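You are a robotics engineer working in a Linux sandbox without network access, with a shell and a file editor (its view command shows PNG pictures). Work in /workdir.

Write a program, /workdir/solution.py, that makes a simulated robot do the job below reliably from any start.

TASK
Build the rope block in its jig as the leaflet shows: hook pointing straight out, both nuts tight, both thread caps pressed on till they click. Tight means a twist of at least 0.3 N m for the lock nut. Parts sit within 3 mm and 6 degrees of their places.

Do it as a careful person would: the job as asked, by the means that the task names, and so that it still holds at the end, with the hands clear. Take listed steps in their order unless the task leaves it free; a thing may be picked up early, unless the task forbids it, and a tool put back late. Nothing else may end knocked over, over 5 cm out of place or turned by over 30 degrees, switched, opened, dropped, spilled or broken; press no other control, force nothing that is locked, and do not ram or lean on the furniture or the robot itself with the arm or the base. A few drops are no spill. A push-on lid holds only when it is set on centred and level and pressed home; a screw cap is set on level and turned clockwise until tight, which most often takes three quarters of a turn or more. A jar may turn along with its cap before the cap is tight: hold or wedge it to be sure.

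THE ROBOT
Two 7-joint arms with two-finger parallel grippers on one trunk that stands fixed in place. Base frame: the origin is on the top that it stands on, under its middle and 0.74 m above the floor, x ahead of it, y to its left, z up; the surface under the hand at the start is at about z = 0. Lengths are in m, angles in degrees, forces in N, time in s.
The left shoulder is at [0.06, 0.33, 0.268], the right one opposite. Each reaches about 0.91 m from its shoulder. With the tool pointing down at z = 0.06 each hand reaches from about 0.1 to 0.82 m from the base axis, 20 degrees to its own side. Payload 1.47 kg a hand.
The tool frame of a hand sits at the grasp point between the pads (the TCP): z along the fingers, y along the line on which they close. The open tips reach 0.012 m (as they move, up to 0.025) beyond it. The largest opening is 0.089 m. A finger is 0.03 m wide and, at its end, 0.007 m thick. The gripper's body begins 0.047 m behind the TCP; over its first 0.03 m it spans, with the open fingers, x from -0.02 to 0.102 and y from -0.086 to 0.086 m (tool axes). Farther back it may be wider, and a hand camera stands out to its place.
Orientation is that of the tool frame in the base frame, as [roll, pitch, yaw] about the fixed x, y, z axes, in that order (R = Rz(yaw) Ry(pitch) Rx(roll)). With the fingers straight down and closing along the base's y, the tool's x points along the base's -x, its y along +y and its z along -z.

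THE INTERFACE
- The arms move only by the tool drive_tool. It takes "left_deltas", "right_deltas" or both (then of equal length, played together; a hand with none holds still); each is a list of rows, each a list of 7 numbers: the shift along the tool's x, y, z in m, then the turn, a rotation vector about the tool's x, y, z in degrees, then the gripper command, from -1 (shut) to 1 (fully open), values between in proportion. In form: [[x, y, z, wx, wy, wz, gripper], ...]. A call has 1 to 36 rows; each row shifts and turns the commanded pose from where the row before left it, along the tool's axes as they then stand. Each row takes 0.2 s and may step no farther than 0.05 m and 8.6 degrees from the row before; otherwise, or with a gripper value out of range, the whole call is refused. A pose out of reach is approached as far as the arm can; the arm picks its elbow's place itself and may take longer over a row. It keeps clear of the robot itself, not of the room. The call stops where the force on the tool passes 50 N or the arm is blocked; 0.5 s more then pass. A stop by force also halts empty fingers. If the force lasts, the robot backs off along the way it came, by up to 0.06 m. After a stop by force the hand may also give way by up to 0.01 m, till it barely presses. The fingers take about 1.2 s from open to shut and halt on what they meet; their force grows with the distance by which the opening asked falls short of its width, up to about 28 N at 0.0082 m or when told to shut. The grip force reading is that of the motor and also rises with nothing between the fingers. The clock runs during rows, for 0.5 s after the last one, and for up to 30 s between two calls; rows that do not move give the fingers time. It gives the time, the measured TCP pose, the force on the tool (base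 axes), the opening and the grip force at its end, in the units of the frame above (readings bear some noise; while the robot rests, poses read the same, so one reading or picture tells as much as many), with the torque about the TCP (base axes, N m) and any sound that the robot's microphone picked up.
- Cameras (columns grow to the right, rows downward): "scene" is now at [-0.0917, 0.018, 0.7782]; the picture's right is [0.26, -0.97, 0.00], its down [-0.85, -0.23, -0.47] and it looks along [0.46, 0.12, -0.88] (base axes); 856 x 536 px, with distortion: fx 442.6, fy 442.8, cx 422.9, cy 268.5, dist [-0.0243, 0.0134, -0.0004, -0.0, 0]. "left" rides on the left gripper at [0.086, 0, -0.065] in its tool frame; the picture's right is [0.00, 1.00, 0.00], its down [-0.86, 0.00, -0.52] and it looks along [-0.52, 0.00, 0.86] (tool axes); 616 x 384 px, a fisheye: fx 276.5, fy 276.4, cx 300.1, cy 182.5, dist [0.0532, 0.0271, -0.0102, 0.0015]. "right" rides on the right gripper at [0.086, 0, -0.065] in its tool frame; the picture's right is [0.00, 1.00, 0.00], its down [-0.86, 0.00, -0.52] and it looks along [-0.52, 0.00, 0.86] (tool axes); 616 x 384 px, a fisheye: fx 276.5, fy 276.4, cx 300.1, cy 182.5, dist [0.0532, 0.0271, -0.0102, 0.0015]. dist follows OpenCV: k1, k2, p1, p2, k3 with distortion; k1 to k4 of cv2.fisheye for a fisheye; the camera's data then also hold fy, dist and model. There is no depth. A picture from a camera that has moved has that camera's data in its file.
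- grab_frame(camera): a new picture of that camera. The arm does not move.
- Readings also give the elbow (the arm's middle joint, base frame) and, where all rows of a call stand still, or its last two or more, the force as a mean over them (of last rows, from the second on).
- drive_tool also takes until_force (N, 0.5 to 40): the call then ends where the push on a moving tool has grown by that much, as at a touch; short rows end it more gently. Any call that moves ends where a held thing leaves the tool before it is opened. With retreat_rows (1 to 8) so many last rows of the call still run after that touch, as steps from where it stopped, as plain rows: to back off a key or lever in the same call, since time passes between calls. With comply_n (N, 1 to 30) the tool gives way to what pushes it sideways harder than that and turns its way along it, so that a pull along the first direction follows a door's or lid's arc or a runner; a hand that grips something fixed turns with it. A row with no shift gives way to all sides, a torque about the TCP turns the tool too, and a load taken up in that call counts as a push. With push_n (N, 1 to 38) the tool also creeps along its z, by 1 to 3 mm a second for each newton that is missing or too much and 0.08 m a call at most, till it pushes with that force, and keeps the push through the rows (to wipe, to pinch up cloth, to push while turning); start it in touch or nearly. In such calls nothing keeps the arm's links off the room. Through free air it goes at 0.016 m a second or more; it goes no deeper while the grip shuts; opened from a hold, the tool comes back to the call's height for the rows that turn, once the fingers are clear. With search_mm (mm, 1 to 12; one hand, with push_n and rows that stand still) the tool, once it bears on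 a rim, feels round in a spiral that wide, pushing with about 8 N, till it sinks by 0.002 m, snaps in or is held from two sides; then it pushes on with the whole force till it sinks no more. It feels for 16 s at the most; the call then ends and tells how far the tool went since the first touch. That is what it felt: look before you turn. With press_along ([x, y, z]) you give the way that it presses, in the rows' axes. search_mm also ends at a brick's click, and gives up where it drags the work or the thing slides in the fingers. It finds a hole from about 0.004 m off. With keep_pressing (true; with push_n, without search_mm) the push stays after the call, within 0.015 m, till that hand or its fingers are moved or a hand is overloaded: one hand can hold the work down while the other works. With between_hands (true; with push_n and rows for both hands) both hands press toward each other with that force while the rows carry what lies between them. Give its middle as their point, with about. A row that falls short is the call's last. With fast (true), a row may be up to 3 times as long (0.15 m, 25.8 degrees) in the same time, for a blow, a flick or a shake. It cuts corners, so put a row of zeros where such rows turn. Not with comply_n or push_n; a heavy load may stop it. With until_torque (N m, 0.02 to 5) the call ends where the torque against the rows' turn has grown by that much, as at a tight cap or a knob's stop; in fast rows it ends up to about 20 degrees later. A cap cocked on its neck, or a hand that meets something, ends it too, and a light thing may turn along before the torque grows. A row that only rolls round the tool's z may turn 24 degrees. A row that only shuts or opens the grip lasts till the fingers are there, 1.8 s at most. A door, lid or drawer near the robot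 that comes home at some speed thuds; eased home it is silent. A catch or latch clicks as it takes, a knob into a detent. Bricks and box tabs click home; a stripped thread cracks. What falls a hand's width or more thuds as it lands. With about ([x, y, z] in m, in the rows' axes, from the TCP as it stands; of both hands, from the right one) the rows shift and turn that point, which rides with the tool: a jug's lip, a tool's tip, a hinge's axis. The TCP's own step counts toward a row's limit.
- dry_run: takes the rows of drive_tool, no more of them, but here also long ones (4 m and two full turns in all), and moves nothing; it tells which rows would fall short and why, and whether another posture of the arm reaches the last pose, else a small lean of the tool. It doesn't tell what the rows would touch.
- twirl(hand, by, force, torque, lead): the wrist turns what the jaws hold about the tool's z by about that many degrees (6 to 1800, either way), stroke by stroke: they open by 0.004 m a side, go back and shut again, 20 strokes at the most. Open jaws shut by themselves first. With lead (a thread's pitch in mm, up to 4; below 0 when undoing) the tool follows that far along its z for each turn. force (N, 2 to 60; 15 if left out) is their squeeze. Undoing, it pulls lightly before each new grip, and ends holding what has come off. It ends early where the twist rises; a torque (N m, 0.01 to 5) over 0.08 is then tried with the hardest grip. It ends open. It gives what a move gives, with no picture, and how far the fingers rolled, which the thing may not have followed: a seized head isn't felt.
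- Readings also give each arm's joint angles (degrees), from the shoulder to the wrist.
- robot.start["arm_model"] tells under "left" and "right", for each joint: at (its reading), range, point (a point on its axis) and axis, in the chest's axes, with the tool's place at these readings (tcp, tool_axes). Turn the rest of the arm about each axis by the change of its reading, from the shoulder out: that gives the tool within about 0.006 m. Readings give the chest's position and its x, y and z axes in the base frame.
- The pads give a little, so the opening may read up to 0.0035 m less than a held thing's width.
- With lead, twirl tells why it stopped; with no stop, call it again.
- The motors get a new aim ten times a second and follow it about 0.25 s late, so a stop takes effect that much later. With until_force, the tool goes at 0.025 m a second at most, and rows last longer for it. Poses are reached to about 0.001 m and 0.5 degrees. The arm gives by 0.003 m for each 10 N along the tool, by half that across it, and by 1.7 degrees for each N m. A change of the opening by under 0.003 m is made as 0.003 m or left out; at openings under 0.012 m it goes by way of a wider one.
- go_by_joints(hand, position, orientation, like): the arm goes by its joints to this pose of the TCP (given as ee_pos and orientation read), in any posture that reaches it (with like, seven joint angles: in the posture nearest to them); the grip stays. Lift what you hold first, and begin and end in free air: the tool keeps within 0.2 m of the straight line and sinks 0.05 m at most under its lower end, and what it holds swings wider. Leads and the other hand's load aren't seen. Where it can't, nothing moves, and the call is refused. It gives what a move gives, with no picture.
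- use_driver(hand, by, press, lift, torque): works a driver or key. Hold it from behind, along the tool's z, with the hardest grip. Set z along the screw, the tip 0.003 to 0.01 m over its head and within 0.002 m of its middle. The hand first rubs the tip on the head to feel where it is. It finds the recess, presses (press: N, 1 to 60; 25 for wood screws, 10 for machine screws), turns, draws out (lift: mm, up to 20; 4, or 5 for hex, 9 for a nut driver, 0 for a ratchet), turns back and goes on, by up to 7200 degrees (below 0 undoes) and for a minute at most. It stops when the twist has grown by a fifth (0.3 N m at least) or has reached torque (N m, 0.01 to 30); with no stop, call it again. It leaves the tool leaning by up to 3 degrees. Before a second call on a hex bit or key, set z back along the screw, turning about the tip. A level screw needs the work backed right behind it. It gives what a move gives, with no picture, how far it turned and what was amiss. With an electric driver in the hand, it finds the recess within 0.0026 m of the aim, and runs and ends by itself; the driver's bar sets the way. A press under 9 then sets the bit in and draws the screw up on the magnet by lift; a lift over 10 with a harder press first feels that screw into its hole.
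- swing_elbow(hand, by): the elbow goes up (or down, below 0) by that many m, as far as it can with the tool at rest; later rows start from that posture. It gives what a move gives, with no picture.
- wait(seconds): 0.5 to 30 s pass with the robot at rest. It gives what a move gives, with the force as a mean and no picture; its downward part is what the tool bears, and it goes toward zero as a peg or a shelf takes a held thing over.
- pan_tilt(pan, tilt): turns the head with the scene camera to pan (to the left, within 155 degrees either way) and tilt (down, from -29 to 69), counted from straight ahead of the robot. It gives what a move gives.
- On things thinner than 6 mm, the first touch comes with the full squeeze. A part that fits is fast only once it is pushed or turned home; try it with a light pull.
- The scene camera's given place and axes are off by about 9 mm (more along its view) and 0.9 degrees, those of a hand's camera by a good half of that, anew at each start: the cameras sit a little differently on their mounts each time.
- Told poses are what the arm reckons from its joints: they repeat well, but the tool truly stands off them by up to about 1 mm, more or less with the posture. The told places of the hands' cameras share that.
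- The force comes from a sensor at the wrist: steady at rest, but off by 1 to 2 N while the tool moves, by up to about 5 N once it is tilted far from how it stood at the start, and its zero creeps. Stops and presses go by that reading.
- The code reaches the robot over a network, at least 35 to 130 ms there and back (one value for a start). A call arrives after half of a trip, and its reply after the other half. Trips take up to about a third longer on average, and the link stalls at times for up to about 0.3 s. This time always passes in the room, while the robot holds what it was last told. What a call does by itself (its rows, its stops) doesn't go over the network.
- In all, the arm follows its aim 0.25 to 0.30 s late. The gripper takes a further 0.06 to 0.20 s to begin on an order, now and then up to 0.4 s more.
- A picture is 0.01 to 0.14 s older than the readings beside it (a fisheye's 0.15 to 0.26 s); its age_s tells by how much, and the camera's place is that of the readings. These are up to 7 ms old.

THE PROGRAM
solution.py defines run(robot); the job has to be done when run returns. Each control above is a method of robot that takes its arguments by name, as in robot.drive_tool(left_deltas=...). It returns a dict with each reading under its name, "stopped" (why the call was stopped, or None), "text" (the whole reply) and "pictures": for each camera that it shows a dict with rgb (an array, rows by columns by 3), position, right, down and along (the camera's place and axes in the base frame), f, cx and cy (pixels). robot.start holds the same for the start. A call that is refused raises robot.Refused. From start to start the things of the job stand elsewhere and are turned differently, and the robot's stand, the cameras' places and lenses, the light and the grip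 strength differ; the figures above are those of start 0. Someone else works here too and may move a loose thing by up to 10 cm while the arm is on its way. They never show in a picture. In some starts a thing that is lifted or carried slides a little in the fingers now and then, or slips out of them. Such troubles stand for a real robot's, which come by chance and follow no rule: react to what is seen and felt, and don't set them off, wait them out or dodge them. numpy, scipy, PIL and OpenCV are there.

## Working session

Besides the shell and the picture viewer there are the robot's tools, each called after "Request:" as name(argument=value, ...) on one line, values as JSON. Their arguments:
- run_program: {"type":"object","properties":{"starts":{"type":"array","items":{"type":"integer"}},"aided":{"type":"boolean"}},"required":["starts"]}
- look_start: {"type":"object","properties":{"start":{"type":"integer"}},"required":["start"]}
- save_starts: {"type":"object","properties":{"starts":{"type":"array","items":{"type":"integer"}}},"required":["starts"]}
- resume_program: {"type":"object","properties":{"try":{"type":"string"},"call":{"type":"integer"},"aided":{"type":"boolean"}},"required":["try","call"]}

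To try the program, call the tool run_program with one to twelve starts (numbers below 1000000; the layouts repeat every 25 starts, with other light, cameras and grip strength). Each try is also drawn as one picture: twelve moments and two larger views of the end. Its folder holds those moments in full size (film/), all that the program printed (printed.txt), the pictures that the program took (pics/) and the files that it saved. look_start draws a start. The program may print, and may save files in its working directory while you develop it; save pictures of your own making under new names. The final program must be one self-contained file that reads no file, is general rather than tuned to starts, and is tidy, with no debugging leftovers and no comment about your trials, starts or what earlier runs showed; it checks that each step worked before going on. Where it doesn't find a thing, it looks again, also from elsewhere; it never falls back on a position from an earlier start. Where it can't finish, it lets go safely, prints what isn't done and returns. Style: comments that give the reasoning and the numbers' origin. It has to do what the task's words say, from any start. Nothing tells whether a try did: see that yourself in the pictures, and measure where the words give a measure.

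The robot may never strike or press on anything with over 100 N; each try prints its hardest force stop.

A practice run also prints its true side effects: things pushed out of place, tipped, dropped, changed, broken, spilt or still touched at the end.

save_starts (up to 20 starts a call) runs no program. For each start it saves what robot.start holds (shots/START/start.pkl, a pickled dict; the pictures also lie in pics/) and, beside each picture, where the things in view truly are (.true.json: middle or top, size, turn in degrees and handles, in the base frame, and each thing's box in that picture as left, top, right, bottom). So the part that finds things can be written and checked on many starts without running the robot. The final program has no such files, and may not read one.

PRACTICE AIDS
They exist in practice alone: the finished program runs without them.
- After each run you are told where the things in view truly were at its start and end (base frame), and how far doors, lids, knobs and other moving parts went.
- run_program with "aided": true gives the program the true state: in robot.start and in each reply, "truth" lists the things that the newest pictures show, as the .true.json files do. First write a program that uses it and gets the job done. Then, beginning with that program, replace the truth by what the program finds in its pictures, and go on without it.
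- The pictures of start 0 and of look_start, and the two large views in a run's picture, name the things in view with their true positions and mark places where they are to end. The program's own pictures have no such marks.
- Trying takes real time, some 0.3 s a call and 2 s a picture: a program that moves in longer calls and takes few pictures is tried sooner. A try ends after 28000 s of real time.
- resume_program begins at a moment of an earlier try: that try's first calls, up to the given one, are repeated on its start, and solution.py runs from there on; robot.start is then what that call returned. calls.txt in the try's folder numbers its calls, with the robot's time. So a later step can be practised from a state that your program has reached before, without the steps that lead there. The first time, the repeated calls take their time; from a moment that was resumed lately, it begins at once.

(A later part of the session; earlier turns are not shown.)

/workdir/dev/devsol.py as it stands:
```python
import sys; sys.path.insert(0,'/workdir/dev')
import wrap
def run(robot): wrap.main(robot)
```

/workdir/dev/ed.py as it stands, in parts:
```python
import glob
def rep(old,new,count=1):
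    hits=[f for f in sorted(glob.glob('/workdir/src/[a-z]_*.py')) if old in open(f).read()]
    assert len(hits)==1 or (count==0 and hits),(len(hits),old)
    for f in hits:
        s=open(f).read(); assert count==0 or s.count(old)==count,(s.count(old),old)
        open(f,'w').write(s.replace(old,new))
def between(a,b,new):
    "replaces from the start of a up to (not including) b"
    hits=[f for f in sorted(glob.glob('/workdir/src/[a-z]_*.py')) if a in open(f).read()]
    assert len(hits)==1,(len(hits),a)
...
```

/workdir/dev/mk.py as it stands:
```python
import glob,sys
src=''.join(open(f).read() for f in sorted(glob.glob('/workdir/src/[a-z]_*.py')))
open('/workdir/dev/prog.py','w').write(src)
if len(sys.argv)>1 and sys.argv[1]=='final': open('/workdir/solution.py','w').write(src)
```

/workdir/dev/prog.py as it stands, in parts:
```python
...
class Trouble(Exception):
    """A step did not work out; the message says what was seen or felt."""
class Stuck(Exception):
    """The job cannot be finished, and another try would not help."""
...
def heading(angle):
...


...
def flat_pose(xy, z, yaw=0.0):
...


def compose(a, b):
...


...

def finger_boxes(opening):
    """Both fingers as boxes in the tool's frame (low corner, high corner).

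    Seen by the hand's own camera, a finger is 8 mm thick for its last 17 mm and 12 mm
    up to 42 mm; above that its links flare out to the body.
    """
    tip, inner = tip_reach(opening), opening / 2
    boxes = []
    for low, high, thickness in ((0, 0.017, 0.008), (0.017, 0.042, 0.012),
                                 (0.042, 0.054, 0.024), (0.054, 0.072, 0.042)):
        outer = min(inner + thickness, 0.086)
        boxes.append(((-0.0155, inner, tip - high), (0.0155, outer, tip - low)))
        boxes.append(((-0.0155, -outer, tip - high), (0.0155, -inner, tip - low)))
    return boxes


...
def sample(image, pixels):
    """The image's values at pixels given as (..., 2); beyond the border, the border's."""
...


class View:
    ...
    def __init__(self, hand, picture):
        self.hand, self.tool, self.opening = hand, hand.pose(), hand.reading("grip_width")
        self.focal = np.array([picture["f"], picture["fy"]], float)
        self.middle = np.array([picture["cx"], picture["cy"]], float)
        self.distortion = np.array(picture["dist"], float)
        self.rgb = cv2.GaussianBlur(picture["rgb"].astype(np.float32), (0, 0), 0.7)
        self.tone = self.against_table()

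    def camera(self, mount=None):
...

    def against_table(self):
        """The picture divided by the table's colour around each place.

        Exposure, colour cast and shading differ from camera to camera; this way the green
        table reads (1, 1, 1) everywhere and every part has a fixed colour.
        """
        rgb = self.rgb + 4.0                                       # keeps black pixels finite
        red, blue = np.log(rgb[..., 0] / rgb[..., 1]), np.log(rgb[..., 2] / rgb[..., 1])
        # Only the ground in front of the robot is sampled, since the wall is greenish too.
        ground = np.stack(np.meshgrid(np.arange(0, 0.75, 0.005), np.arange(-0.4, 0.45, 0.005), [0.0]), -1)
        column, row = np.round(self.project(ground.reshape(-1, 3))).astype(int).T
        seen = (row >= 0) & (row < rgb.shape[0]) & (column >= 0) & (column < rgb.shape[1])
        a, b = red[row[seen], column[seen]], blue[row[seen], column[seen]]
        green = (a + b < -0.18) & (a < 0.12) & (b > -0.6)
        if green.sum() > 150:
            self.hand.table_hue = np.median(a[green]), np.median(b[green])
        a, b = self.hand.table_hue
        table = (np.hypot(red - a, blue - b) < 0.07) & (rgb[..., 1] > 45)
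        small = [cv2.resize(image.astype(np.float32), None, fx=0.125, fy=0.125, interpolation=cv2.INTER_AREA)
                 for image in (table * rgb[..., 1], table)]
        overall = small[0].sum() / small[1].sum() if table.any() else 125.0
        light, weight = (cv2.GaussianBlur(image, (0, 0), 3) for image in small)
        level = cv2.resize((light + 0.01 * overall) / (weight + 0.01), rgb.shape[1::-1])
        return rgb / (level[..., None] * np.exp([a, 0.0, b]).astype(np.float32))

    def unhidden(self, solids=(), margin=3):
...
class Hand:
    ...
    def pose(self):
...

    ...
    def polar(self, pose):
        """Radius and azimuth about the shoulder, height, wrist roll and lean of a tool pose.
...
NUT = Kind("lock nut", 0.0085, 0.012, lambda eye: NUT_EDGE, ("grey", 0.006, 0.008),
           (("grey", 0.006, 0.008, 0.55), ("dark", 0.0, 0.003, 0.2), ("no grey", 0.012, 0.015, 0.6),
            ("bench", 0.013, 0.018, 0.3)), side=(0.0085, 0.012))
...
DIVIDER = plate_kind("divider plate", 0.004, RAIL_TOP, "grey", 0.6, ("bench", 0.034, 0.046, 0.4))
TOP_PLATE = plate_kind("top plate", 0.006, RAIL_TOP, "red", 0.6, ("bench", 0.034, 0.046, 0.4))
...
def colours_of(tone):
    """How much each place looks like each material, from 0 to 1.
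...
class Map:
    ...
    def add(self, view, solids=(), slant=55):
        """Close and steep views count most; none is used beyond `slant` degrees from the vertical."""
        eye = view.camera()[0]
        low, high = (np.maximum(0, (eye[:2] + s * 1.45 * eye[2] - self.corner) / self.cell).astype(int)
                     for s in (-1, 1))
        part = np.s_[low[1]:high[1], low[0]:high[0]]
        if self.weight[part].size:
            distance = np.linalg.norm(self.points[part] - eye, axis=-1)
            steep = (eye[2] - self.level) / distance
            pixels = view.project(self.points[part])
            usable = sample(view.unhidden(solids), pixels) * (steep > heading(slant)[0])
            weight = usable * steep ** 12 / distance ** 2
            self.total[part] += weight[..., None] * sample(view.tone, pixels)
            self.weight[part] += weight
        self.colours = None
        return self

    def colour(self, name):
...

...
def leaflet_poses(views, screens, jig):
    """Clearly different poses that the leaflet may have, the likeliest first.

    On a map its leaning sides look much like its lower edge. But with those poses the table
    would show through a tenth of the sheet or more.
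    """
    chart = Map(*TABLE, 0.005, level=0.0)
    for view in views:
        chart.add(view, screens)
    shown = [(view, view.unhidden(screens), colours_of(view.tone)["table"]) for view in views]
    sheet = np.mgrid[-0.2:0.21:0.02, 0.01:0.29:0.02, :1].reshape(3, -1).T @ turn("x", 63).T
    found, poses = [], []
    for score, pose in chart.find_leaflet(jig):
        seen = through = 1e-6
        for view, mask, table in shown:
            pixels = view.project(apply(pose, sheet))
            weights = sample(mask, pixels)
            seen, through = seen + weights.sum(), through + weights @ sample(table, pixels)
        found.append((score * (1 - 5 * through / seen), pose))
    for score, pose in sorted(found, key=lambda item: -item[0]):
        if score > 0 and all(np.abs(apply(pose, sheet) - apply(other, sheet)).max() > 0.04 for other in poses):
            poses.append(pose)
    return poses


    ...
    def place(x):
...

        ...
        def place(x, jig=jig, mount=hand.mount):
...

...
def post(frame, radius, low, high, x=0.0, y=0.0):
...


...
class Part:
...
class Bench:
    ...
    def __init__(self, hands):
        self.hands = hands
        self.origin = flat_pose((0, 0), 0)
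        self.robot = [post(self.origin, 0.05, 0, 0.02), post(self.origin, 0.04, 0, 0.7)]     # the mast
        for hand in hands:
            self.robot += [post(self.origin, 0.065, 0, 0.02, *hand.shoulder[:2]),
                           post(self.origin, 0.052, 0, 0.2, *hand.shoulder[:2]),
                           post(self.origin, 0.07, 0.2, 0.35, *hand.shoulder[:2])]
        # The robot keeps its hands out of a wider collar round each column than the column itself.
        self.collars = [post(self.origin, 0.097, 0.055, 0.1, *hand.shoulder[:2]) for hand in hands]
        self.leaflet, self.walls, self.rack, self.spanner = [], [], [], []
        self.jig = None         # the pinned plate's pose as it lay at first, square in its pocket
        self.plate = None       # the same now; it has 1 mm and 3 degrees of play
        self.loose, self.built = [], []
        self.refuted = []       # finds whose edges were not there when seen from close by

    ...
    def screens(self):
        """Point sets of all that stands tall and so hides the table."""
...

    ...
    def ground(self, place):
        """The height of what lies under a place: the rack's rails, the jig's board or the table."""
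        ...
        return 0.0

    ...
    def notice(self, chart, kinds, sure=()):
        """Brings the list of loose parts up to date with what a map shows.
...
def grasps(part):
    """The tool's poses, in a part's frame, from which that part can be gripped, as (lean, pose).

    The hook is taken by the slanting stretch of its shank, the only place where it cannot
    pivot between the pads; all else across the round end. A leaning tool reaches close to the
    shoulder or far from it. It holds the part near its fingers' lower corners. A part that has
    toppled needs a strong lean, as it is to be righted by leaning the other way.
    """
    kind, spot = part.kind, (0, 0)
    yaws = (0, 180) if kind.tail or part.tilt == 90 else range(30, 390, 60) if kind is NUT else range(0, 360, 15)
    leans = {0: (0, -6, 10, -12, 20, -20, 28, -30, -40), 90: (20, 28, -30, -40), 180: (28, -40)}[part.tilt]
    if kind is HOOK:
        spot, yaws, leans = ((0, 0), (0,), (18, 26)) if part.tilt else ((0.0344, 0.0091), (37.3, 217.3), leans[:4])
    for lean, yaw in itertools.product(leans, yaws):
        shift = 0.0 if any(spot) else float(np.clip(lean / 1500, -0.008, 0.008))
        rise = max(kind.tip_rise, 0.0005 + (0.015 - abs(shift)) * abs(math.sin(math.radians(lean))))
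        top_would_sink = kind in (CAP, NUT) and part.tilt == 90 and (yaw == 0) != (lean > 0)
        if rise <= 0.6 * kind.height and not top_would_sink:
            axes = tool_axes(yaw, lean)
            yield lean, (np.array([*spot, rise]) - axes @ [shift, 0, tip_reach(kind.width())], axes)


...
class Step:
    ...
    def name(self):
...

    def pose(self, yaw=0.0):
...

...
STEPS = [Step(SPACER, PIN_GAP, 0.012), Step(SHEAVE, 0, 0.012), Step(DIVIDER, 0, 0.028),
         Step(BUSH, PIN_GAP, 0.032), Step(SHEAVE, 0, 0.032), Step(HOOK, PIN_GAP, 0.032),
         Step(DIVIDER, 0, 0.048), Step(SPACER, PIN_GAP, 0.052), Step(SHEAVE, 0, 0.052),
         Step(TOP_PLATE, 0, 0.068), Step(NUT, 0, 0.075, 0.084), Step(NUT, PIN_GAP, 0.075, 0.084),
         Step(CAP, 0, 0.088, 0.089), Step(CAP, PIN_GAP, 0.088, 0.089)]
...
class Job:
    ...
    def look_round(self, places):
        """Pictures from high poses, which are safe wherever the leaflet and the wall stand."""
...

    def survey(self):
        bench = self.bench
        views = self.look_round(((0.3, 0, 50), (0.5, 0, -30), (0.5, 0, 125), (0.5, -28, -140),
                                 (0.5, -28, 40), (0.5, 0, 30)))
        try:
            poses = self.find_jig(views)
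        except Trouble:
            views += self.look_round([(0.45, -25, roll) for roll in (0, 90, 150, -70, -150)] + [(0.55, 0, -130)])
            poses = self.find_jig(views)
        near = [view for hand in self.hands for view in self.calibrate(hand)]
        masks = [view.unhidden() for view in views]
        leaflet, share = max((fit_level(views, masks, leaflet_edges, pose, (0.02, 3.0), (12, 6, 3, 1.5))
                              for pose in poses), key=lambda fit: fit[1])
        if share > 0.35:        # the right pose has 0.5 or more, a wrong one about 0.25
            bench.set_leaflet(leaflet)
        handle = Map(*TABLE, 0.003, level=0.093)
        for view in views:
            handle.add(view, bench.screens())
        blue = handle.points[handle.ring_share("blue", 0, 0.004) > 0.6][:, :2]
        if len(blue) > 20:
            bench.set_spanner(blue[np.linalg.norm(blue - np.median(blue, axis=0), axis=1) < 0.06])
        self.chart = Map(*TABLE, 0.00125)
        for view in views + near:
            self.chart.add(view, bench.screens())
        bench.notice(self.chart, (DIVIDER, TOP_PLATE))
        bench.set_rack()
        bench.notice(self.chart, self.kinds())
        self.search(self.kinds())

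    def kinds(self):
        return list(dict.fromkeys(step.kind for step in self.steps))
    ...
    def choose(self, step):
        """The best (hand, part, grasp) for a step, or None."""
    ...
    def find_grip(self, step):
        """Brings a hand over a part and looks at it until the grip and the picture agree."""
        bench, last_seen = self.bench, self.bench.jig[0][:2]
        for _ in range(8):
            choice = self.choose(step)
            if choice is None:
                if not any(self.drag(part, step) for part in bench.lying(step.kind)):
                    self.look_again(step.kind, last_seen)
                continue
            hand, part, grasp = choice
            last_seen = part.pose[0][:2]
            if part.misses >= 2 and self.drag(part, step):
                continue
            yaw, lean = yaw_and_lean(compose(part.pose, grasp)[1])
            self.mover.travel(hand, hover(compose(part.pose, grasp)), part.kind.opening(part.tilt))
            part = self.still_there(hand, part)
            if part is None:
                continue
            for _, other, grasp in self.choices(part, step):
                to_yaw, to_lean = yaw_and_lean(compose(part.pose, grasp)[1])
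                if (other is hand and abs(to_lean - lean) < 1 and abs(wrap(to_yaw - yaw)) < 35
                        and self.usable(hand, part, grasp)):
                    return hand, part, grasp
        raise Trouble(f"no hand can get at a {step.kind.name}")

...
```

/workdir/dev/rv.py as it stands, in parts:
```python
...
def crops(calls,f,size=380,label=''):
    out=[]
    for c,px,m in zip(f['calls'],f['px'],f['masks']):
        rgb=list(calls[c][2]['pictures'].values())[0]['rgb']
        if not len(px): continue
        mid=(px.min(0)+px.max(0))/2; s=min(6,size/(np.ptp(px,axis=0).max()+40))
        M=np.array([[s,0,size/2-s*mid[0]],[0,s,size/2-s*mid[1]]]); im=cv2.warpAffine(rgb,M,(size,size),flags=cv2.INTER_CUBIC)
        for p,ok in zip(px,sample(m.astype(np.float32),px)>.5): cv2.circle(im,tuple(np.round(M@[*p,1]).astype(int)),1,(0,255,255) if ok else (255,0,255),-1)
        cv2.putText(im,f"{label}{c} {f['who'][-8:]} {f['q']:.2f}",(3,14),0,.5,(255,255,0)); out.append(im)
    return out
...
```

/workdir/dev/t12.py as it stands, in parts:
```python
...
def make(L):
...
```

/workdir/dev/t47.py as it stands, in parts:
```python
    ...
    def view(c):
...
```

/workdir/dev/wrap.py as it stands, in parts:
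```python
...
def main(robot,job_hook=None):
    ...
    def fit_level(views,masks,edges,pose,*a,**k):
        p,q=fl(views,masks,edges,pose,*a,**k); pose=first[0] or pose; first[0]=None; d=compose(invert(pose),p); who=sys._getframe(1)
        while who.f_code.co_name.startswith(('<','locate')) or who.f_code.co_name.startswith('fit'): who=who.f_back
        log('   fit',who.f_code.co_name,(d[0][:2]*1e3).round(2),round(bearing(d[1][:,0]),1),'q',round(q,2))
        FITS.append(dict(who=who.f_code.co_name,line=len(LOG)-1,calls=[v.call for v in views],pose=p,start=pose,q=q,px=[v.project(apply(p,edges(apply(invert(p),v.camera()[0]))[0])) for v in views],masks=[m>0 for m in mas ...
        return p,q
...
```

```bash
cd /workdir; stat -c '%y %n' runs/053_*/log.txt runs/053_*/film | cut -c12-19,36- | sort | awk '{printf "%s %s; ",$1,$2}'; echo; cat dev/rec.py; cd dev; cat > e34.py <<'E'
from ed import *
rep('''    shoulder or far from it. It holds the part near its fingers' lower corners. A part that has
    toppled needs a strong lean, as it is to be righted by leaning the other way.
    """
    kind, spot = part.kind, (0, 0)
    yaws = (0, 180) if kind.tail or part.tilt == 90 else range(30, 390, 60) if kind is NUT else range(0, 360, 15)
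    leans = {0: (0, -6, 10, -12, 20, -20, 28, -30, -40), 90: (20, 28, -30, -40), 180: (28, -40)}[part.tilt]
''','''    shoulder or far from it. It holds the part near its fingers' lower corners; only at the
    strongest lean, for a part right by a column, do they stay farther back. A part that has
    toppled needs a strong lean, as it is to be righted by leaning the other way.
    """
    kind, spot = part.kind, (0, 0)
    yaws = (0, 180) if kind.tail or part.tilt == 90 else range(30, 390, 60) if kind is NUT else range(0, 360, 15)
    leans = {0: (0, -6, 10, -12, 20, -20, 28, -30, -40), 90: (20, 28, -30, -40), 180: (28, -40)}[part.tilt]
''')
rep('''    for lean, yaw in itertools.product(leans, yaws):
        shift = 0.0 if any(spot) else float(np.clip(lean / 1500, -0.008, 0.008))
''','''    cramped = [] if kind.tail or part.tilt == 90 else [(31, yaw) for yaw in range(0, 360, 15)]
    for lean, yaw in [*itertools.product(leans, yaws), *cramped]:
        shift = 0.0 if any(spot) else np.interp(lean, (-12, 12, 28, 31), (-0.008, 0.008, 0.008, 0.003))
''')
rep("post(self.origin, 0.097, 0.055, 0.1, *hand.shoulder[:2])","post(self.origin, 0.097, 0.07, 0.1, *hand.shoulder[:2])")
rep('''        for _ in range(8):
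            choice = self.choose(step)''','''        for _ in range(20):
            choice = self.choose(step)''')
rep('raise Trouble(f"no hand can get at a {step.kind.name}")','raise Stuck(f"no hand can get at a {step.kind.name}")')
E
python3 e34.py; cd ..; python3 dev/mk.py final; cd dev; cat > t72.py <<'E'
from t12 import *
for L,side in ((5,-1),(16,1),(2,-1)):
  j=make(L); b=j.bench; b.loose=[]; b.built=[Part(s.kind,flat_pose((s.x,0),s.seat)) for s in STEPS[:10]]
  h=j.hands[side<0]
  for s in (STEPS[11],STEPS[13],STEPS[8])[:3 if L==5 else 1]:
    for az in (-10,30,60,90,120):
        o=[]
        for r in (.085,.09,.097,.11,.125):
            r+=s.kind.radius-.009
            p=Part(s.kind,flat_pose(h.shoulder[:2]+r*heading(-side*az),0,17)); b.loose=[p]
            if b.ground(p.pose[0]): o.append('rack'); continue
            c=j.choose(s); o.append(c and f'{c[0].name[0]}{c[0].flip or ""}/{c[0].polar(compose(p.pose,c[2]))[4]:.0f}')
        print(L,s.kind.name[:6],az,o,flush=True)
E
timeout 500 python3 t72.py
```

```text
04:05:24 runs/053_start1211/film; 04:32:30 runs/053_start1214/log.txt; 04:32:54 runs/053_start1214/film; 04:33:00 runs/053_start1224/log.txt; 04:33:13 runs/053_start1221/log.txt; 04:33:22 runs/053_start1224/film; 04:33:35 runs/053_start1221/film; 04:34:50 runs/053_start1209/log.txt; 04:35:12 runs/053_start1218/log.txt; 04:35:13 runs/053_start1209/film; 04:35:35 runs/053_start1218/film; 04:36:16 runs/053_start1213/log.txt; 04:36:28 runs/053_start1223/log.txt; 04:36:39 runs/053_start1213/film; 04:36:50 runs/053_start1223/film; 04:38:38 runs/053_start1212/log.txt; 04:39:01 runs/053_start1212/film; 05:30:47 runs/053_start1205/log.txt; 05:31:50 runs/053_start1205/film; 
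import pickle, numpy as np
class Rec:
    "Development only: passes calls on to the robot and keeps them for offline study."
    def __init__(s,robot):
        s._r=robot; s.start=robot.start; s.Refused=robot.Refused; s.calls=[('start',{},robot.start)]
    def __getattr__(s,name):
        f=getattr(s._r,name)
        def g(**kw):
            r=f(**kw); s.calls.append((name,kw,r)); return r
        return g
    def save(s,name='calls.pkl'):
        pickle.dump(s.calls,open(name,'wb'))
5 lock n -10 [None, None, 'rack', None, None]
5 lock n 30 [None, None, None, None, None]
5 lock n 60 ['r/31', 'r/31', 'r/31', 'r/31', 'r1/10']
5 lock n 90 [None, 'r/31', 'r/31', 'r/31', 'r/20']
5 lock n 120 [None, None, 'l/31', 'r1/20', 'r1/10']
5 thread -10 [None, None, 'rack', None, None]
5 thread 30 [None, None, None, None, None]
5 thread 60 ['r/31', 'r/31', 'r/28', 'r1/20', 'l/10']
5 thread 90 [None, 'r/31', 'r/31', 'r1/20', 'r1/10']
5 thread 120 [None, None, 'l/31', 'r1/20', 'r1/10']
5 sheave -10 ['rack', 'rack', None, None, None]
5 sheave 30 [None, None, None, None, 'l/-40']
5 sheave 60 ['r/28', 'r1/20', 'r1/20', 'l/10', 'l/10']
5 sheave 90 ['r/28', 'r1/20', 'r1/20', 'r1/10', 'l/10']
5 sheave 120 ['l/28', 'r1/20', 'r1/20', 'r1/10', 'r1/0']
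16 lock n -10 [None, None, None, None, None]
16 lock n 30 ['l-1/31', 'l-1/31', 'l-1/31', 'l-1/31', 'l-1/31']
16 lock n 60 ['l-1/31', 'l-1/31', 'l-1/31', 'l-1/28', 'r/10']
16 lock n 90 [None, None, None, 'r/31', 'r/-40']
16 lock n 120 ['r/31', 'r/31', 'r/31', 'r/31', 'r/28']
2 lock n -10 [None, None, None, None, None]
2 lock n 30 ['r-1/31', 'r-1/31', 'r-1/31', 'r-1/28', 'r-1/20']
2 lock n 60 ['r-1/31', 'r-1/31', 'r-1/31', 'r-1/31', 'r-1/31']
2 lock n 90 [None, None, None, 'r-1/20', 'r-1/20']
2 lock n 120 [None, None, 'l/31', 'l/20', 'l/20']
```

```bash
cd /workdir/dev; grep -n "\.tone" ../src/*.py; cat > e35.py <<'E'
from ed import *
rep("        self.tone = self.against_table()\n","        self.table = self.table_colour()\n")
rep('''    def against_table(self):
        """The picture divided by the table's colour around each place.

        Exposure, colour cast and shading differ from camera to camera; this way the green
        table reads (1, 1, 1) everywhere and every part has a fixed colour.
        """
        rgb = self.rgb + 4.0                                       # keeps black pixels finite
''','''    def table_colour(self):
        """The table's colour around each place, as a small picture."""
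        rgb = self.rgb + BLACK
''')
rep('''        level = cv2.resize((light + 0.01 * overall) / (weight + 0.01), rgb.shape[1::-1])
        return rgb / (level[..., None] * np.exp([a, 0.0, b]).astype(np.float32))
''','''        level = (light + 0.01 * overall) / (weight + 0.01)
        return level[..., None] * np.exp([a, 0.0, b]).astype(np.float32)

    def tone(self):
        """The picture divided by the table's colour.

        Exposure, colour cast and shading differ from camera to camera; this way the green
        table reads (1, 1, 1) everywhere and every part has a fixed colour.
        """
        return (self.rgb + BLACK) / cv2.resize(self.table, self.rgb.shape[1::-1])
''')
rep('''def finger_boxes(opening):''','''BLACK = 4.0     # added to the grey levels, it keeps the colour ratios of black pixels finite


def finger_boxes(opening):''')
rep("sample(view.tone, pixels)","sample(view.tone(), pixels)")
rep("colours_of(view.tone)","colours_of(view.tone())")
rep('''    def survey(self):
        bench = self.bench
        views = self.look_round(''','''    def map_table(self):
        """Places all that stands fixed, and draws the map of the table."""
        bench = self.bench
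        views = self.look_round(''')
rep('''            self.chart.add(view, bench.screens())
        bench.notice(self.chart, (DIVIDER, TOP_PLATE))
''','''            self.chart.add(view, bench.screens())

    def survey(self):
        bench = self.bench
        self.map_table()
        bench.notice(self.chart, (DIVIDER, TOP_PLATE))
''')
E
python3 e35.py; cd ..; python3 dev/mk.py final; cd dev; cat >> t73.py <<'E'
print([(p.kind.name[:5],*p.pose[0][:2].round(3).tolist(),round(float(p.score),2)) for p in j.bench.loose])
E
python3 t73.py | tail -4; grep "survey \[(" ../runs/053_start1224/log.txt; sed -i 's/masks=\[m>0 for m in masks\]/masks=[np.packbits(m>0) for m in masks]/' wrap.py; sed -i "s/for c,px,m in zip(f\['calls'\],f\['px'\],f\['masks'\]):/for c,px,m in zip(f['calls'],f['px'],f['masks']):\n        if m.ndim==1: m=np.unpackbits(m).reshape(384,616)/" rv.py; grep -c packbits wrap.py rv.py
```

```text
../src/b_view.py:46:        self.tone = self.against_table()
../src/e_find.py:62:            self.total[part] += weight[..., None] * sample(view.tone, pixels)
../src/e_find.py:148:    shown = [(view, view.unhidden(screens), colours_of(view.tone)["table"]) for view in views]
../src/h_job.py:611:            colour = colours_of(view.tone)[kind.top[0]]
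import (90, 90)
calls (154, 154)
look_round (200, 200)
[105 136s] survey [('divid', 0.248, -0.156, 0.85), ('divid', 0.339, -0.155, 0.82), ('top p', 0.428, -0.161, 0.87), ('space', 0.425, 0.108, 1.0), ('space', 0.229, 0.196, 1.0), ('sheav', 0.211, 0.349, 0.96), ('sheav', 0.511, 0.465, 0.95), ('sheav', 0.176, 0.501, 0.93), ('brass', 0.309, 0.37, 0.98), ('hook', 0.379, 0.304, 0.97), ('lock ', 0.311, -0.071, 0.99), ('lock ', 0.352, 0.375, 0.97), ('threa', 0.17, 0.123, 1.0), ('threa', 0.169, 0.035, 1.0)]
wrap.py:1
rv.py:1Traceback (most recent call last):
  File "/workdir/dev/e35.py", line 32, in <module>
    rep("colours_of(view.tone)","colours_of(view.tone())")
    ~~~^^^^^^^^^^^^^^^^^^^^^^^^^^^^^^^^^^^^^^^^^^^^^^^^^^^
  File "/workdir/dev/ed.py", line 4, in rep
    assert len(hits)==1 or (count==0 and hits),(len(hits),old)
           ^^^^^^^^^^^^^^^^^^^^^^^^^^^^^^^^^^^
AssertionError: (2, 'colours_of(view.tone)')
Traceback (most recent call last):
  File "/workdir/dev/t73.py", line 19, in <module>
    j=Job(R()); j.get_ready(); j.survey(); print('end',rss(),j.robot.i)
                               ~~~~~~~~^^
  File "/workdir/dev/prog.py", line 1461, in survey
    poses = self.find_jig(views)
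  File "/workdir/dev/t73.py", line 16, in g
    r=f(*a,**k); print(name,rss()); return r
  File "/workdir/dev/prog.py", line 1428, in find_jig
    poses = leaflet_poses(views, bench.screens(), bench.jig)
  File "/workdir/dev/prog.py", line 853, in leaflet_poses
    shown = [(view, view.unhidden(screens), colours_of(view.tone)["table"]) for view in views]
                                            ~~~~~~~~~~^^^^^^^^^^^
  File "/workdir/dev/prog.py", line 727, in colours_of
    light = np.log(tone[..., 1])
                   ~~~~^^^^^^^^
TypeError: 'method' object is not subscriptable
```

```bash
cd /workdir/dev; python3 - <<'E'
s=open('e35.py').read()
s="from ed import *\n"+s[s.index('rep("colours_of(view.tone)"'):].replace('"colours_of(view.tone())")','"colours_of(view.tone())",0)')
exec(s)
E
cd ..; python3 dev/mk.py final; cd dev; python3 t73.py | tail -5
```

```text
set_spanner (270, 270)
notice (326, 376)
notice (326, 376)
end (326, 376) 105
[('divid', 0.248, -0.156, 0.85), ('divid', 0.339, -0.155, 0.82), ('top p', 0.428, -0.161, 0.87), ('space', 0.425, 0.108, 1.0), ('space', 0.229, 0.196, 1.0), ('sheav', 0.211, 0.349, 0.96), ('sheav', 0.511, 0.465, 0.95), ('sheav', 0.176, 0.501, 0.93), ('brass', 0.309, 0.37, 0.98), ('hook', 0.379, 0.304, 0.97), ('lock ', 0.311, -0.071, 0.99), ('lock ', 0.352, 0.375, 0.97), ('threa', 0.17, 0.123, 1.0), ('threa', 0.169, 0.035, 1.0)]
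```

```bash
cd /workdir; cp solution.py dev/cand_055.py; cp dev/devsol.py solution.py
```

```text
(no output)
```

Request:
run_program(starts=[1205,1116,1211,1300,1308,1301,1303,1304,1310])

```text
start 1205: the program ran to its end; ended at 1489 s after 794 calls; force stops 0; side effects: none; picture: runs/055_start1205/film.png
truly, at the start (base frame, m): rope sheave middle [0.151, 0.175, 0.008], turned -92.0 degrees; rope sheave middle [0.359, 0.033, 0.008], turned -61.0 degrees; rope sheave middle [0.063, 0.218, 0.008], turned -89.0 degrees; divider plate middle [0.2, -0.323, 0.016], turned -90.0 degrees; black spacer middle [0.347, -0.111, 0.008], turned -3.0 degrees; divider plate middle [0.29, -0.323, 0.016], turned -90.0 degrees; black spacer middle [0.144, -0.107, 0.008], turned 49.0 degrees; top cheek plate middle [0.38, -0.323, 0.017], turned -90.0 degrees; brass hook bush middle [0.255, 0.346, 0.008], turned -179.0 degrees; lifting hook middle [0.25, 0.11, 0.008], turned 131.0 degrees; lock nut middle [0.088, -0.117, 0.006], turned -116.0 degrees; thread cap middle [0.353, 0.204, 0.008], turned -174.0 degrees; lock nut middle [0.449, -0.11, 0.006], turned 26.0 degrees; thread cap middle [0.165, -0.25, 0.008], turned 95.0 degrees; pinned cheek plate middle [0.25, -0.046, 0.051], turned -90.0 degrees; block leaflet middle [0.62, -0.078, 0.133], turned -91.0 degrees
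truly, at the end (base frame, m): rope sheave middle [0.251, -0.029, 0.04], turned -127.0 degrees; rope sheave middle [0.251, -0.03, 0.02], turned -109.0 degrees; rope sheave middle [0.252, -0.03, 0.06], turned -108.0 degrees; divider plate middle [0.25, -0.045, 0.05], turned -93.0 degrees; black spacer middle [0.248, -0.075, 0.02], turned 60.0 degrees; divider plate middle [0.251, -0.045, 0.03], turned -93.0 degrees; black spacer middle [0.249, -0.075, 0.06], turned 33.0 degrees; top cheek plate middle [0.251, -0.045, 0.071], turned -93.0 degrees; lifting hook middle [0.249, -0.109, 0.04], turned -91.0 degrees; lock nut middle [0.248, -0.075, 0.08], turned -137.0 degrees; thread cap middle [0.251, -0.029, 0.096], turned 123.0 degrees; lock nut middle [0.251, -0.029, 0.081], turned 64.0 degrees; thread cap middle [0.248, -0.075, 0.096], turned 147.0 degrees; blue box spanner middle [0.28, -0.45, 0.054], turned 0.0 degrees; pinned cheek plate middle [0.25, -0.045, 0.051], turned -93.0 degrees; block leaflet middle [0.62, -0.078, 0.133], turned -91.0 degrees
The rope block is built.

start 1116: the program ran to its end; ended at 1369 s after 715 calls; force stops 0; side effects: none; picture: runs/055_start1116/film.png
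truly, at the start (base frame, m): rope sheave middle [0.497, -0.116, 0.008], turned -147.0 degrees; rope sheave middle [0.237, 0.1, 0.008], turned 128.0 degrees; rope sheave middle [0.156, -0.257, 0.008], turned -130.0 degrees; divider plate middle [0.725, -0.061, 0.016], turned 1.0 degrees; black spacer middle [0.467, -0.185, 0.008], turned -95.0 degrees; divider plate middle [0.725, 0.047, 0.016], turned -2.0 degrees; black spacer middle [0.316, 0.067, 0.008], turned -63.0 degrees; top cheek plate middle [0.725, 0.128, 0.017], turned -3.0 degrees; brass hook bush middle [0.305, -0.139, 0.008], turned 87.0 degrees; lifting hook middle [0.065, 0.115, 0.008], turned 136.0 degrees; lock nut middle [0.393, 0.136, 0.006], turned 91.0 degrees; thread cap middle [0.258, -0.027, 0.008], turned 75.0 degrees; lock nut middle [0.161, 0.253, 0.006], turned -150.0 degrees; thread cap middle [0.62, 0.025, 0.008], turned 176.0 degrees; pinned cheek plate middle [0.446, 0.0, 0.051], turned 0.0 degrees; block leaflet middle [0.508, 0.336, 0.133], turned -4.0 degrees
truly, at the end (base frame, m): rope sheave middle [0.43, 0.001, 0.02], turned 180.0 degrees; rope sheave middle [0.429, 0.001, 0.04], turned 50.0 degrees; rope sheave middle [0.43, 0.001, 0.06], turned -178.0 degrees; divider plate middle [0.446, 0.0, 0.03], turned -3.0 degrees; black spacer middle [0.475, -0.002, 0.02], turned -121.0 degrees; divider plate middle [0.445, 0.0, 0.05], turned -3.0 degrees; black spacer middle [0.476, -0.001, 0.06], turned -125.0 degrees; top cheek plate middle [0.446, 0.0, 0.071], turned -3.0 degrees; lifting hook middle [0.511, -0.002, 0.04], turned -2.0 degrees; lock nut middle [0.43, 0.001, 0.081], turned 34.0 degrees; thread cap middle [0.43, 0.001, 0.096], turned 12.0 degrees; lock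 nut middle [0.476, -0.002, 0.08], turned -168.0 degrees; thread cap middle [0.476, -0.002, 0.096], turned -159.0 degrees; block leaflet middle [0.508, 0.336, 0.133], turned -4.0 degrees
The rope block is built.

start 1211: the program ran to its end; ended at 1276 s after 663 calls; force stops 0; side effects: none; picture: runs/055_start1211/film.png
truly, at the start (base frame, m): rope sheave middle [0.481, 0.269, 0.008], turned 6.0 degrees; rope sheave middle [0.346, 0.249, 0.008], turned -139.0 degrees; rope sheave middle [0.224, 0.311, 0.008], turned -157.0 degrees; divider plate middle [0.2, -0.273, 0.016], turned -90.0 degrees; black spacer middle [0.293, 0.34, 0.008], turned 158.0 degrees; divider plate middle [0.29, -0.273, 0.016], turned -90.0 degrees; black spacer middle [0.356, 0.135, 0.008], turned -23.0 degrees; top cheek plate middle [0.38, -0.273, 0.017], turned -90.0 degrees; brass hook bush middle [0.104, 0.083, 0.008], turned 110.0 degrees; lifting hook middle [0.188, 0.161, 0.008], turned -141.0 degrees; lock nut middle [0.327, -0.074, 0.006], turned -90.0 degrees; thread cap middle [0.112, 0.01, 0.008], turned -170.0 degrees; lock nut middle [0.401, 0.058, 0.006], turned 146.0 degrees; thread cap middle [0.458, -0.014, 0.008], turned 19.0 degrees; pinned cheek plate middle [0.25, 0.004, 0.051], turned -90.0 degrees; block leaflet middle [0.616, -0.025, 0.133], turned -92.0 degrees
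truly, at the end (base frame, m): rope sheave middle [0.251, 0.021, 0.02], turned -72.0 degrees; rope sheave middle [0.251, 0.021, 0.04], turned 143.0 degrees; rope sheave middle [0.251, 0.02, 0.06], turned 125.0 degrees; divider plate middle [0.25, 0.005, 0.05], turned -94.0 degrees; black spacer middle [0.249, -0.026, 0.06], turned 81.0 degrees; divider plate middle [0.25, 0.005, 0.03], turned -93.0 degrees; black spacer middle [0.249, -0.025, 0.02], turned -82.0 degrees; top cheek plate middle [0.25, 0.005, 0.071], turned -93.0 degrees; lifting hook middle [0.248, -0.059, 0.04], turned -92.0 degrees; lock nut middle [0.248, -0.025, 0.08], turned -17.0 degrees; thread cap middle [0.248, -0.025, 0.096], turned 126.0 degrees; lock nut middle [0.251, 0.021, 0.081], turned 124.0 degrees; thread cap middle [0.251, 0.021, 0.096], turned 46.0 degrees; blue box spanner middle [0.28, -0.4, 0.054], turned 0.0 degrees
The rope block is built.

start 1300: the program ran to its end; ended at 1696 s after 947 calls; force stops 0; side effects: none; picture: runs/055_start1300/film.png
truly, at the start (base frame, m): rope sheave middle [0.333, 0.475, 0.008], turned 21.0 degrees; rope sheave middle [0.123, 0.129, 0.008], turned 51.0 degrees; rope sheave middle [0.225, 0.297, 0.008], turned -136.0 degrees; divider plate middle [0.2, -0.173, 0.016], turned -90.0 degrees; black spacer middle [0.176, 0.497, 0.008], turned -111.0 degrees; divider plate middle [0.29, -0.173, 0.016], turned -90.0 degrees; black spacer middle [0.367, 0.217, 0.008], turned -12.0 degrees; top cheek plate middle [0.381, -0.174, 0.017], turned -90.0 degrees; brass hook bush middle [0.124, 0.223, 0.008], turned 152.0 degrees; lifting hook middle [0.313, 0.557, 0.008], turned 179.0 degrees; lock nut middle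 [0.349, -0.063, 0.006], turned 104.0 degrees; thread cap middle [0.405, -0.072, 0.008], turned -166.0 degrees; lock nut middle [0.306, 0.205, 0.006], turned 9.0 degrees; thread cap middle [0.409, 0.083, 0.008], turned 127.0 degrees; block leaflet middle [0.556, 0.21, 0.133], turned -86.0 degrees; pinned cheek plate middle [0.25, 0.104, 0.051], turned -90.0 degrees
truly, at the end (base frame, m): rope sheave middle [0.251, 0.12, 0.02], turned -117.0 degrees; rope sheave middle [0.251, 0.121, 0.04], turned 32.0 degrees; rope sheave middle [0.251, 0.12, 0.06], turned 160.0 degrees; divider plate middle [0.25, 0.105, 0.05], turned -93.0 degrees; black spacer middle [0.249, 0.074, 0.06], turned 127.0 degrees; divider plate middle [0.25, 0.105, 0.03], turned -94.0 degrees; black spacer middle [0.248, 0.075, 0.02], turned -88.0 degrees; top cheek plate middle [0.25, 0.105, 0.071], turned -93.0 degrees; lifting hook middle [0.247, 0.041, 0.04], turned -94.0 degrees; lock nut middle [0.251, 0.12, 0.081], turned -176.0 degrees; thread cap middle [0.249, 0.074, 0.096], turned 76.0 degrees; lock nut middle [0.249, 0.074, 0.08], turned -76.0 degrees; thread cap middle [0.251, 0.12, 0.096], turned 94.0 degrees; blue box spanner middle [0.28, -0.3, 0.054], turned 0.0 degrees; block leaflet middle [0.556, 0.21, 0.133], turned -86.0 degrees; pinned cheek plate middle [0.25, 0.104, 0.051], turned -93.0 degrees
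The rope block is built.

start 1308: the program ran to its end; ended at 1357 s after 691 calls; force stops 0; side effects: none; picture: runs/055_start1308/film.png
truly, at the start (base frame, m): rope sheave middle [0.169, 0.052, 0.008], turned 25.0 degrees; rope sheave middle [0.12, 0.199, 0.008], turned 172.0 degrees; rope sheave middle [0.251, 0.392, 0.008], turned 4.0 degrees; divider plate middle [0.203, -0.323, 0.016], turned -92.0 degrees; black spacer middle [0.156, 0.12, 0.008], turned 128.0 degrees; divider plate middle [0.29, -0.323, 0.016], turned -90.0 degrees; black spacer middle [0.079, -0.007, 0.008], turned -171.0 degrees; top cheek plate middle [0.38, -0.323, 0.017], turned -90.0 degrees; brass hook bush middle [0.28, 0.097, 0.008], turned 49.0 degrees; lifting hook middle [0.328, 0.18, 0.008], turned -149.0 degrees; lock nut middle [0.33, 0.035, 0.006], turned 50.0 degrees; thread cap middle [0.468, -0.133, 0.008], turned 143.0 degrees; lock nut middle [0.361, -0.084, 0.006], turned -51.0 degrees; thread cap middle [0.346, -0.13, 0.008], turned 136.0 degrees; block leaflet middle [0.604, -0.056, 0.133], turned -86.0 degrees; blue box spanner middle [0.28, -0.45, 0.054], turned 0.0 degrees
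truly, at the end (base frame, m): rope sheave middle [0.251, -0.029, 0.02], turned 54.0 degrees; rope sheave middle [0.251, -0.03, 0.06], turned 140.0 degrees; rope sheave middle [0.251, -0.029, 0.04], turned -105.0 degrees; divider plate middle [0.25, -0.045, 0.05], turned -92.0 degrees; black spacer middle [0.248, -0.075, 0.02], turned 101.0 degrees; divider plate middle [0.251, -0.045, 0.03], turned -93.0 degrees; black spacer middle [0.249, -0.075, 0.06], turned 97.0 degrees; top cheek plate middle [0.251, -0.045, 0.071], turned -93.0 degrees; lifting hook middle [0.249, -0.108, 0.04], turned -92.0 degrees; lock nut middle [0.248, -0.075, 0.08], turned -77.0 degrees; thread cap middle [0.251, -0.029, 0.096], turned -161.0 degrees; lock nut middle [0.251, -0.029, 0.081], turned 5.0 degrees; thread cap middle [0.248, -0.075, 0.096], turned -166.0 degrees; blue box spanner middle [0.28, -0.45, 0.054], turned 0.0 degrees; pinned cheek plate middle [0.25, -0.045, 0.051], turned -93.0 degrees
The rope block is built.

start 1301: the program ran to its end; ended at 1180 s after 597 calls; force stops 0; side effects: none; picture: runs/055_start1301/film.png
truly, at the start (base frame, m): rope sheave middle [0.286, 0.375, 0.008], turned 148.0 degrees; rope sheave middle [0.325, 0.228, 0.008], turned 17.0 degrees; rope sheave middle [0.235, 0.108, 0.008], turned 155.0 degrees; divider plate middle [0.25, -0.323, 0.016], turned -90.0 degrees; black spacer middle [0.401, -0.113, 0.008], turned -75.0 degrees; divider plate middle [0.34, -0.323, 0.016], turned -90.0 degrees; black spacer middle [0.463, 0.296, 0.008], turned -43.0 degrees; top cheek plate middle [0.43, -0.323, 0.017], turned -90.0 degrees; brass hook bush middle [0.378, 0.308, 0.008], turned -171.0 degrees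; lifting hook middle [0.471, 0.018, 0.008], turned 93.0 degrees; lock nut middle [0.341, 0.301, 0.006], turned 4.0 degrees; thread cap middle [0.467, -0.107, 0.008], turned 108.0 degrees; lock nut middle [0.466, -0.237, 0.006], turned 136.0 degrees; thread cap middle [0.212, -0.106, 0.008], turned 99.0 degrees; block leaflet middle [0.627, -0.119, 0.133], turned -90.0 degrees; pinned cheek plate middle [0.3, -0.046, 0.051], turned -90.0 degrees
truly, at the end (base frame, m): rope sheave middle [0.302, -0.03, 0.06], turned 40.0 degrees; rope sheave middle [0.301, -0.03, 0.04], turned -61.0 degrees; rope sheave middle [0.301, -0.029, 0.02], turned 106.0 degrees; divider plate middle [0.301, -0.045, 0.05], turned -93.0 degrees; black spacer middle [0.299, -0.075, 0.06], turned -20.0 degrees; divider plate middle [0.3, -0.045, 0.03], turned -93.0 degrees; black spacer middle [0.299, -0.075, 0.02], turned -134.0 degrees; top cheek plate middle [0.301, -0.046, 0.071], turned -93.0 degrees; lifting hook middle [0.299, -0.109, 0.04], turned -92.0 degrees; lock nut middle [0.301, -0.03, 0.081], turned -55.0 degrees; thread cap middle [0.301, -0.03, 0.096], turned 134.0 degrees; lock nut middle [0.299, -0.076, 0.08], turned -78.0 degrees; thread cap middle [0.299, -0.076, 0.096], turned 19.0 degrees; blue box spanner middle [0.33, -0.45, 0.054], turned 0.0 degrees; block leaflet middle [0.627, -0.119, 0.133], turned -90.0 degrees; pinned cheek plate middle [0.3, -0.046, 0.051], turned -93.0 degrees
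The rope block is built.

start 1303: the program ran to its end; ended at 1269 s after 687 calls; force stops 0; side effects: none; picture: runs/055_start1303/film.png
truly, at the start (base frame, m): rope sheave middle [0.193, 0.187, 0.008], turned -73.0 degrees; rope sheave middle [0.342, 0.174, 0.008], turned -49.0 degrees; rope sheave middle [0.276, 0.413, 0.008], turned 90.0 degrees; divider plate middle [0.25, -0.223, 0.016], turned -90.0 degrees; black spacer middle [0.31, 0.289, 0.008], turned 28.0 degrees; divider plate middle [0.34, -0.223, 0.016], turned -90.0 degrees; black spacer middle [0.166, 0.265, 0.008], turned 38.0 degrees; top cheek plate middle [0.43, -0.223, 0.017], turned -90.0 degrees; brass hook bush middle [0.149, 0.414, 0.008], turned 71.0 degrees; lifting hook middle [0.45, 0.333, 0.008], turned -7.0 degrees; lock nut middle [0.447, 0.09, 0.006], turned 1.0 degrees; thread cap middle [0.495, 0.014, 0.008], turned 124.0 degrees; lock nut middle [0.324, -0.101, 0.006], turned 53.0 degrees; thread cap middle [0.391, 0.241, 0.008], turned 93.0 degrees; block leaflet middle [0.654, 0.003, 0.133], turned -95.0 degrees; pinned cheek plate middle [0.3, 0.054, 0.051], turned -90.0 degrees
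truly, at the end (base frame, m): rope sheave middle [0.301, 0.07, 0.06], turned -121.0 degrees; rope sheave middle [0.301, 0.07, 0.02], turned -80.0 degrees; rope sheave middle [0.301, 0.07, 0.04], turned -18.0 degrees; divider plate middle [0.3, 0.055, 0.05], turned -94.0 degrees; black spacer middle [0.299, 0.024, 0.02], turned -51.0 degrees; divider plate middle [0.3, 0.054, 0.03], turned -93.0 degrees; black spacer middle [0.299, 0.024, 0.06], turned -25.0 degrees; top cheek plate middle [0.301, 0.055, 0.071], turned -93.0 degrees; lifting hook middle [0.299, -0.008, 0.04], turned -92.0 degrees; lock nut middle [0.301, 0.07, 0.081], turned -55.0 degrees; thread cap middle [0.301, 0.07, 0.096], turned 86.0 degrees; lock nut middle [0.299, 0.024, 0.08], turned -136.0 degrees; thread cap middle [0.299, 0.024, 0.096], turned 16.0 degrees; blue box spanner middle [0.33, -0.35, 0.054], turned 0.0 degrees; pinned cheek plate middle [0.3, 0.054, 0.051], turned -93.0 degrees
The rope block is built.

start 1304: the program ran to its end; ended at 1283 s after 645 calls; force stops 0; side effects: none; picture: runs/055_start1304/film.png
truly, at the start (base frame, m): rope sheave middle [0.038, 0.188, 0.008], turned -23.0 degrees; rope sheave middle [0.362, 0.353, 0.008], turned -170.0 degrees; rope sheave middle [0.208, 0.436, 0.008], turned 13.0 degrees; divider plate middle [0.25, -0.223, 0.016], turned -90.0 degrees; black spacer middle [0.418, -0.076, 0.008], turned -42.0 degrees; divider plate middle [0.34, -0.223, 0.016], turned -90.0 degrees; black spacer middle [0.214, 0.099, 0.008], turned 40.0 degrees; top cheek plate middle [0.43, -0.223, 0.017], turned -90.0 degrees; brass hook bush middle [0.178, 0.249, 0.008], turned -1.0 degrees; lifting hook middle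 [0.609, 0.248, 0.008], turned 156.0 degrees; lock nut middle [0.218, 0.168, 0.006], turned -49.0 degrees; thread cap middle [0.369, 0.152, 0.008], turned -95.0 degrees; lock nut middle [0.453, 0.106, 0.006], turned 149.0 degrees; thread cap middle [0.465, 0.152, 0.008], turned -144.0 degrees; block leaflet middle [0.653, -0.073, 0.133], turned -90.0 degrees; pinned cheek plate middle [0.3, 0.054, 0.051], turned -90.0 degrees
truly, at the end (base frame, m): rope sheave middle [0.301, 0.07, 0.06], turned -11.0 degrees; rope sheave middle [0.301, 0.07, 0.02], turned 99.0 degrees; rope sheave middle [0.301, 0.071, 0.04], turned -110.0 degrees; divider plate middle [0.3, 0.055, 0.05], turned -93.0 degrees; divider plate middle [0.3, 0.055, 0.03], turned -93.0 degrees; black spacer middle [0.299, 0.024, 0.06], turned -70.0 degrees; top cheek plate middle [0.301, 0.055, 0.071], turned -93.0 degrees; lifting hook middle [0.3, -0.009, 0.04], turned -91.0 degrees; lock nut middle [0.298, 0.025, 0.08], turned 164.0 degrees; thread cap middle [0.298, 0.025, 0.096], turned 142.0 degrees; lock nut middle [0.301, 0.071, 0.081], turned -176.0 degrees; thread cap middle [0.301, 0.071, 0.096], turned 154.0 degrees; blue box spanner middle [0.33, -0.35, 0.054], turned 0.0 degrees; pinned cheek plate middle [0.3, 0.055, 0.051], turned -93.0 degrees
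The rope block is built.

start 1310: the program ran to its end; ended at 1228 s after 637 calls; force stops 0; side effects: none; picture: runs/055_start1310/film.png
truly, at the start (base frame, m): rope sheave middle [0.095, 0.093, 0.008], turned 107.0 degrees; rope sheave middle [0.195, 0.11, 0.008], turned 1.0 degrees; rope sheave middle [0.267, 0.337, 0.008], turned -81.0 degrees; divider plate middle [0.2, -0.273, 0.016], turned -90.0 degrees; black spacer middle [0.181, 0.34, 0.008], turned 19.0 degrees; divider plate middle [0.29, -0.273, 0.016], turned -90.0 degrees; black spacer middle [0.413, 0.225, 0.008], turned -148.0 degrees; top cheek plate middle [0.38, -0.273, 0.017], turned -90.0 degrees; brass hook bush middle [0.457, 0.033, 0.008], turned -3.0 degrees; lifting hook middle [0.328, 0.198, 0.008], turned 38.0 degrees; lock nut middle [0.419, -0.037, 0.006], turned -152.0 degrees; thread cap middle [0.479, -0.257, 0.008], turned 46.0 degrees; lock nut middle [0.048, -0.105, 0.006], turned 129.0 degrees; thread cap middle [0.161, 0.023, 0.008], turned 110.0 degrees; pinned cheek plate middle [0.25, 0.004, 0.051], turned -90.0 degrees; block leaflet middle [0.623, -0.012, 0.133], turned -89.0 degrees
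truly, at the end (base frame, m): rope sheave middle [0.251, 0.021, 0.04], turned 103.0 degrees; rope sheave middle [0.251, 0.02, 0.02], turned -2.0 degrees; rope sheave middle [0.251, 0.021, 0.06], turned -175.0 degrees; divider plate middle [0.25, 0.005, 0.05], turned -93.0 degrees; black spacer middle [0.249, -0.026, 0.06], turned -71.0 degrees; divider plate middle [0.251, 0.004, 0.03], turned -93.0 degrees; black spacer middle [0.249, -0.026, 0.02], turned 132.0 degrees; top cheek plate middle [0.25, 0.005, 0.071], turned -93.0 degrees; lifting hook middle [0.25, -0.06, 0.04], turned -90.0 degrees; lock nut middle [0.251, 0.02, 0.081], turned -116.0 degrees; thread cap middle [0.251, 0.02, 0.096], turned 148.0 degrees; lock nut middle [0.249, -0.026, 0.08], turned -137.0 degrees; thread cap middle [0.249, -0.026, 0.096], turned 166.0 degrees; blue box spanner middle [0.28, -0.4, 0.054], turned 0.0 degrees
The rope block is built.
```

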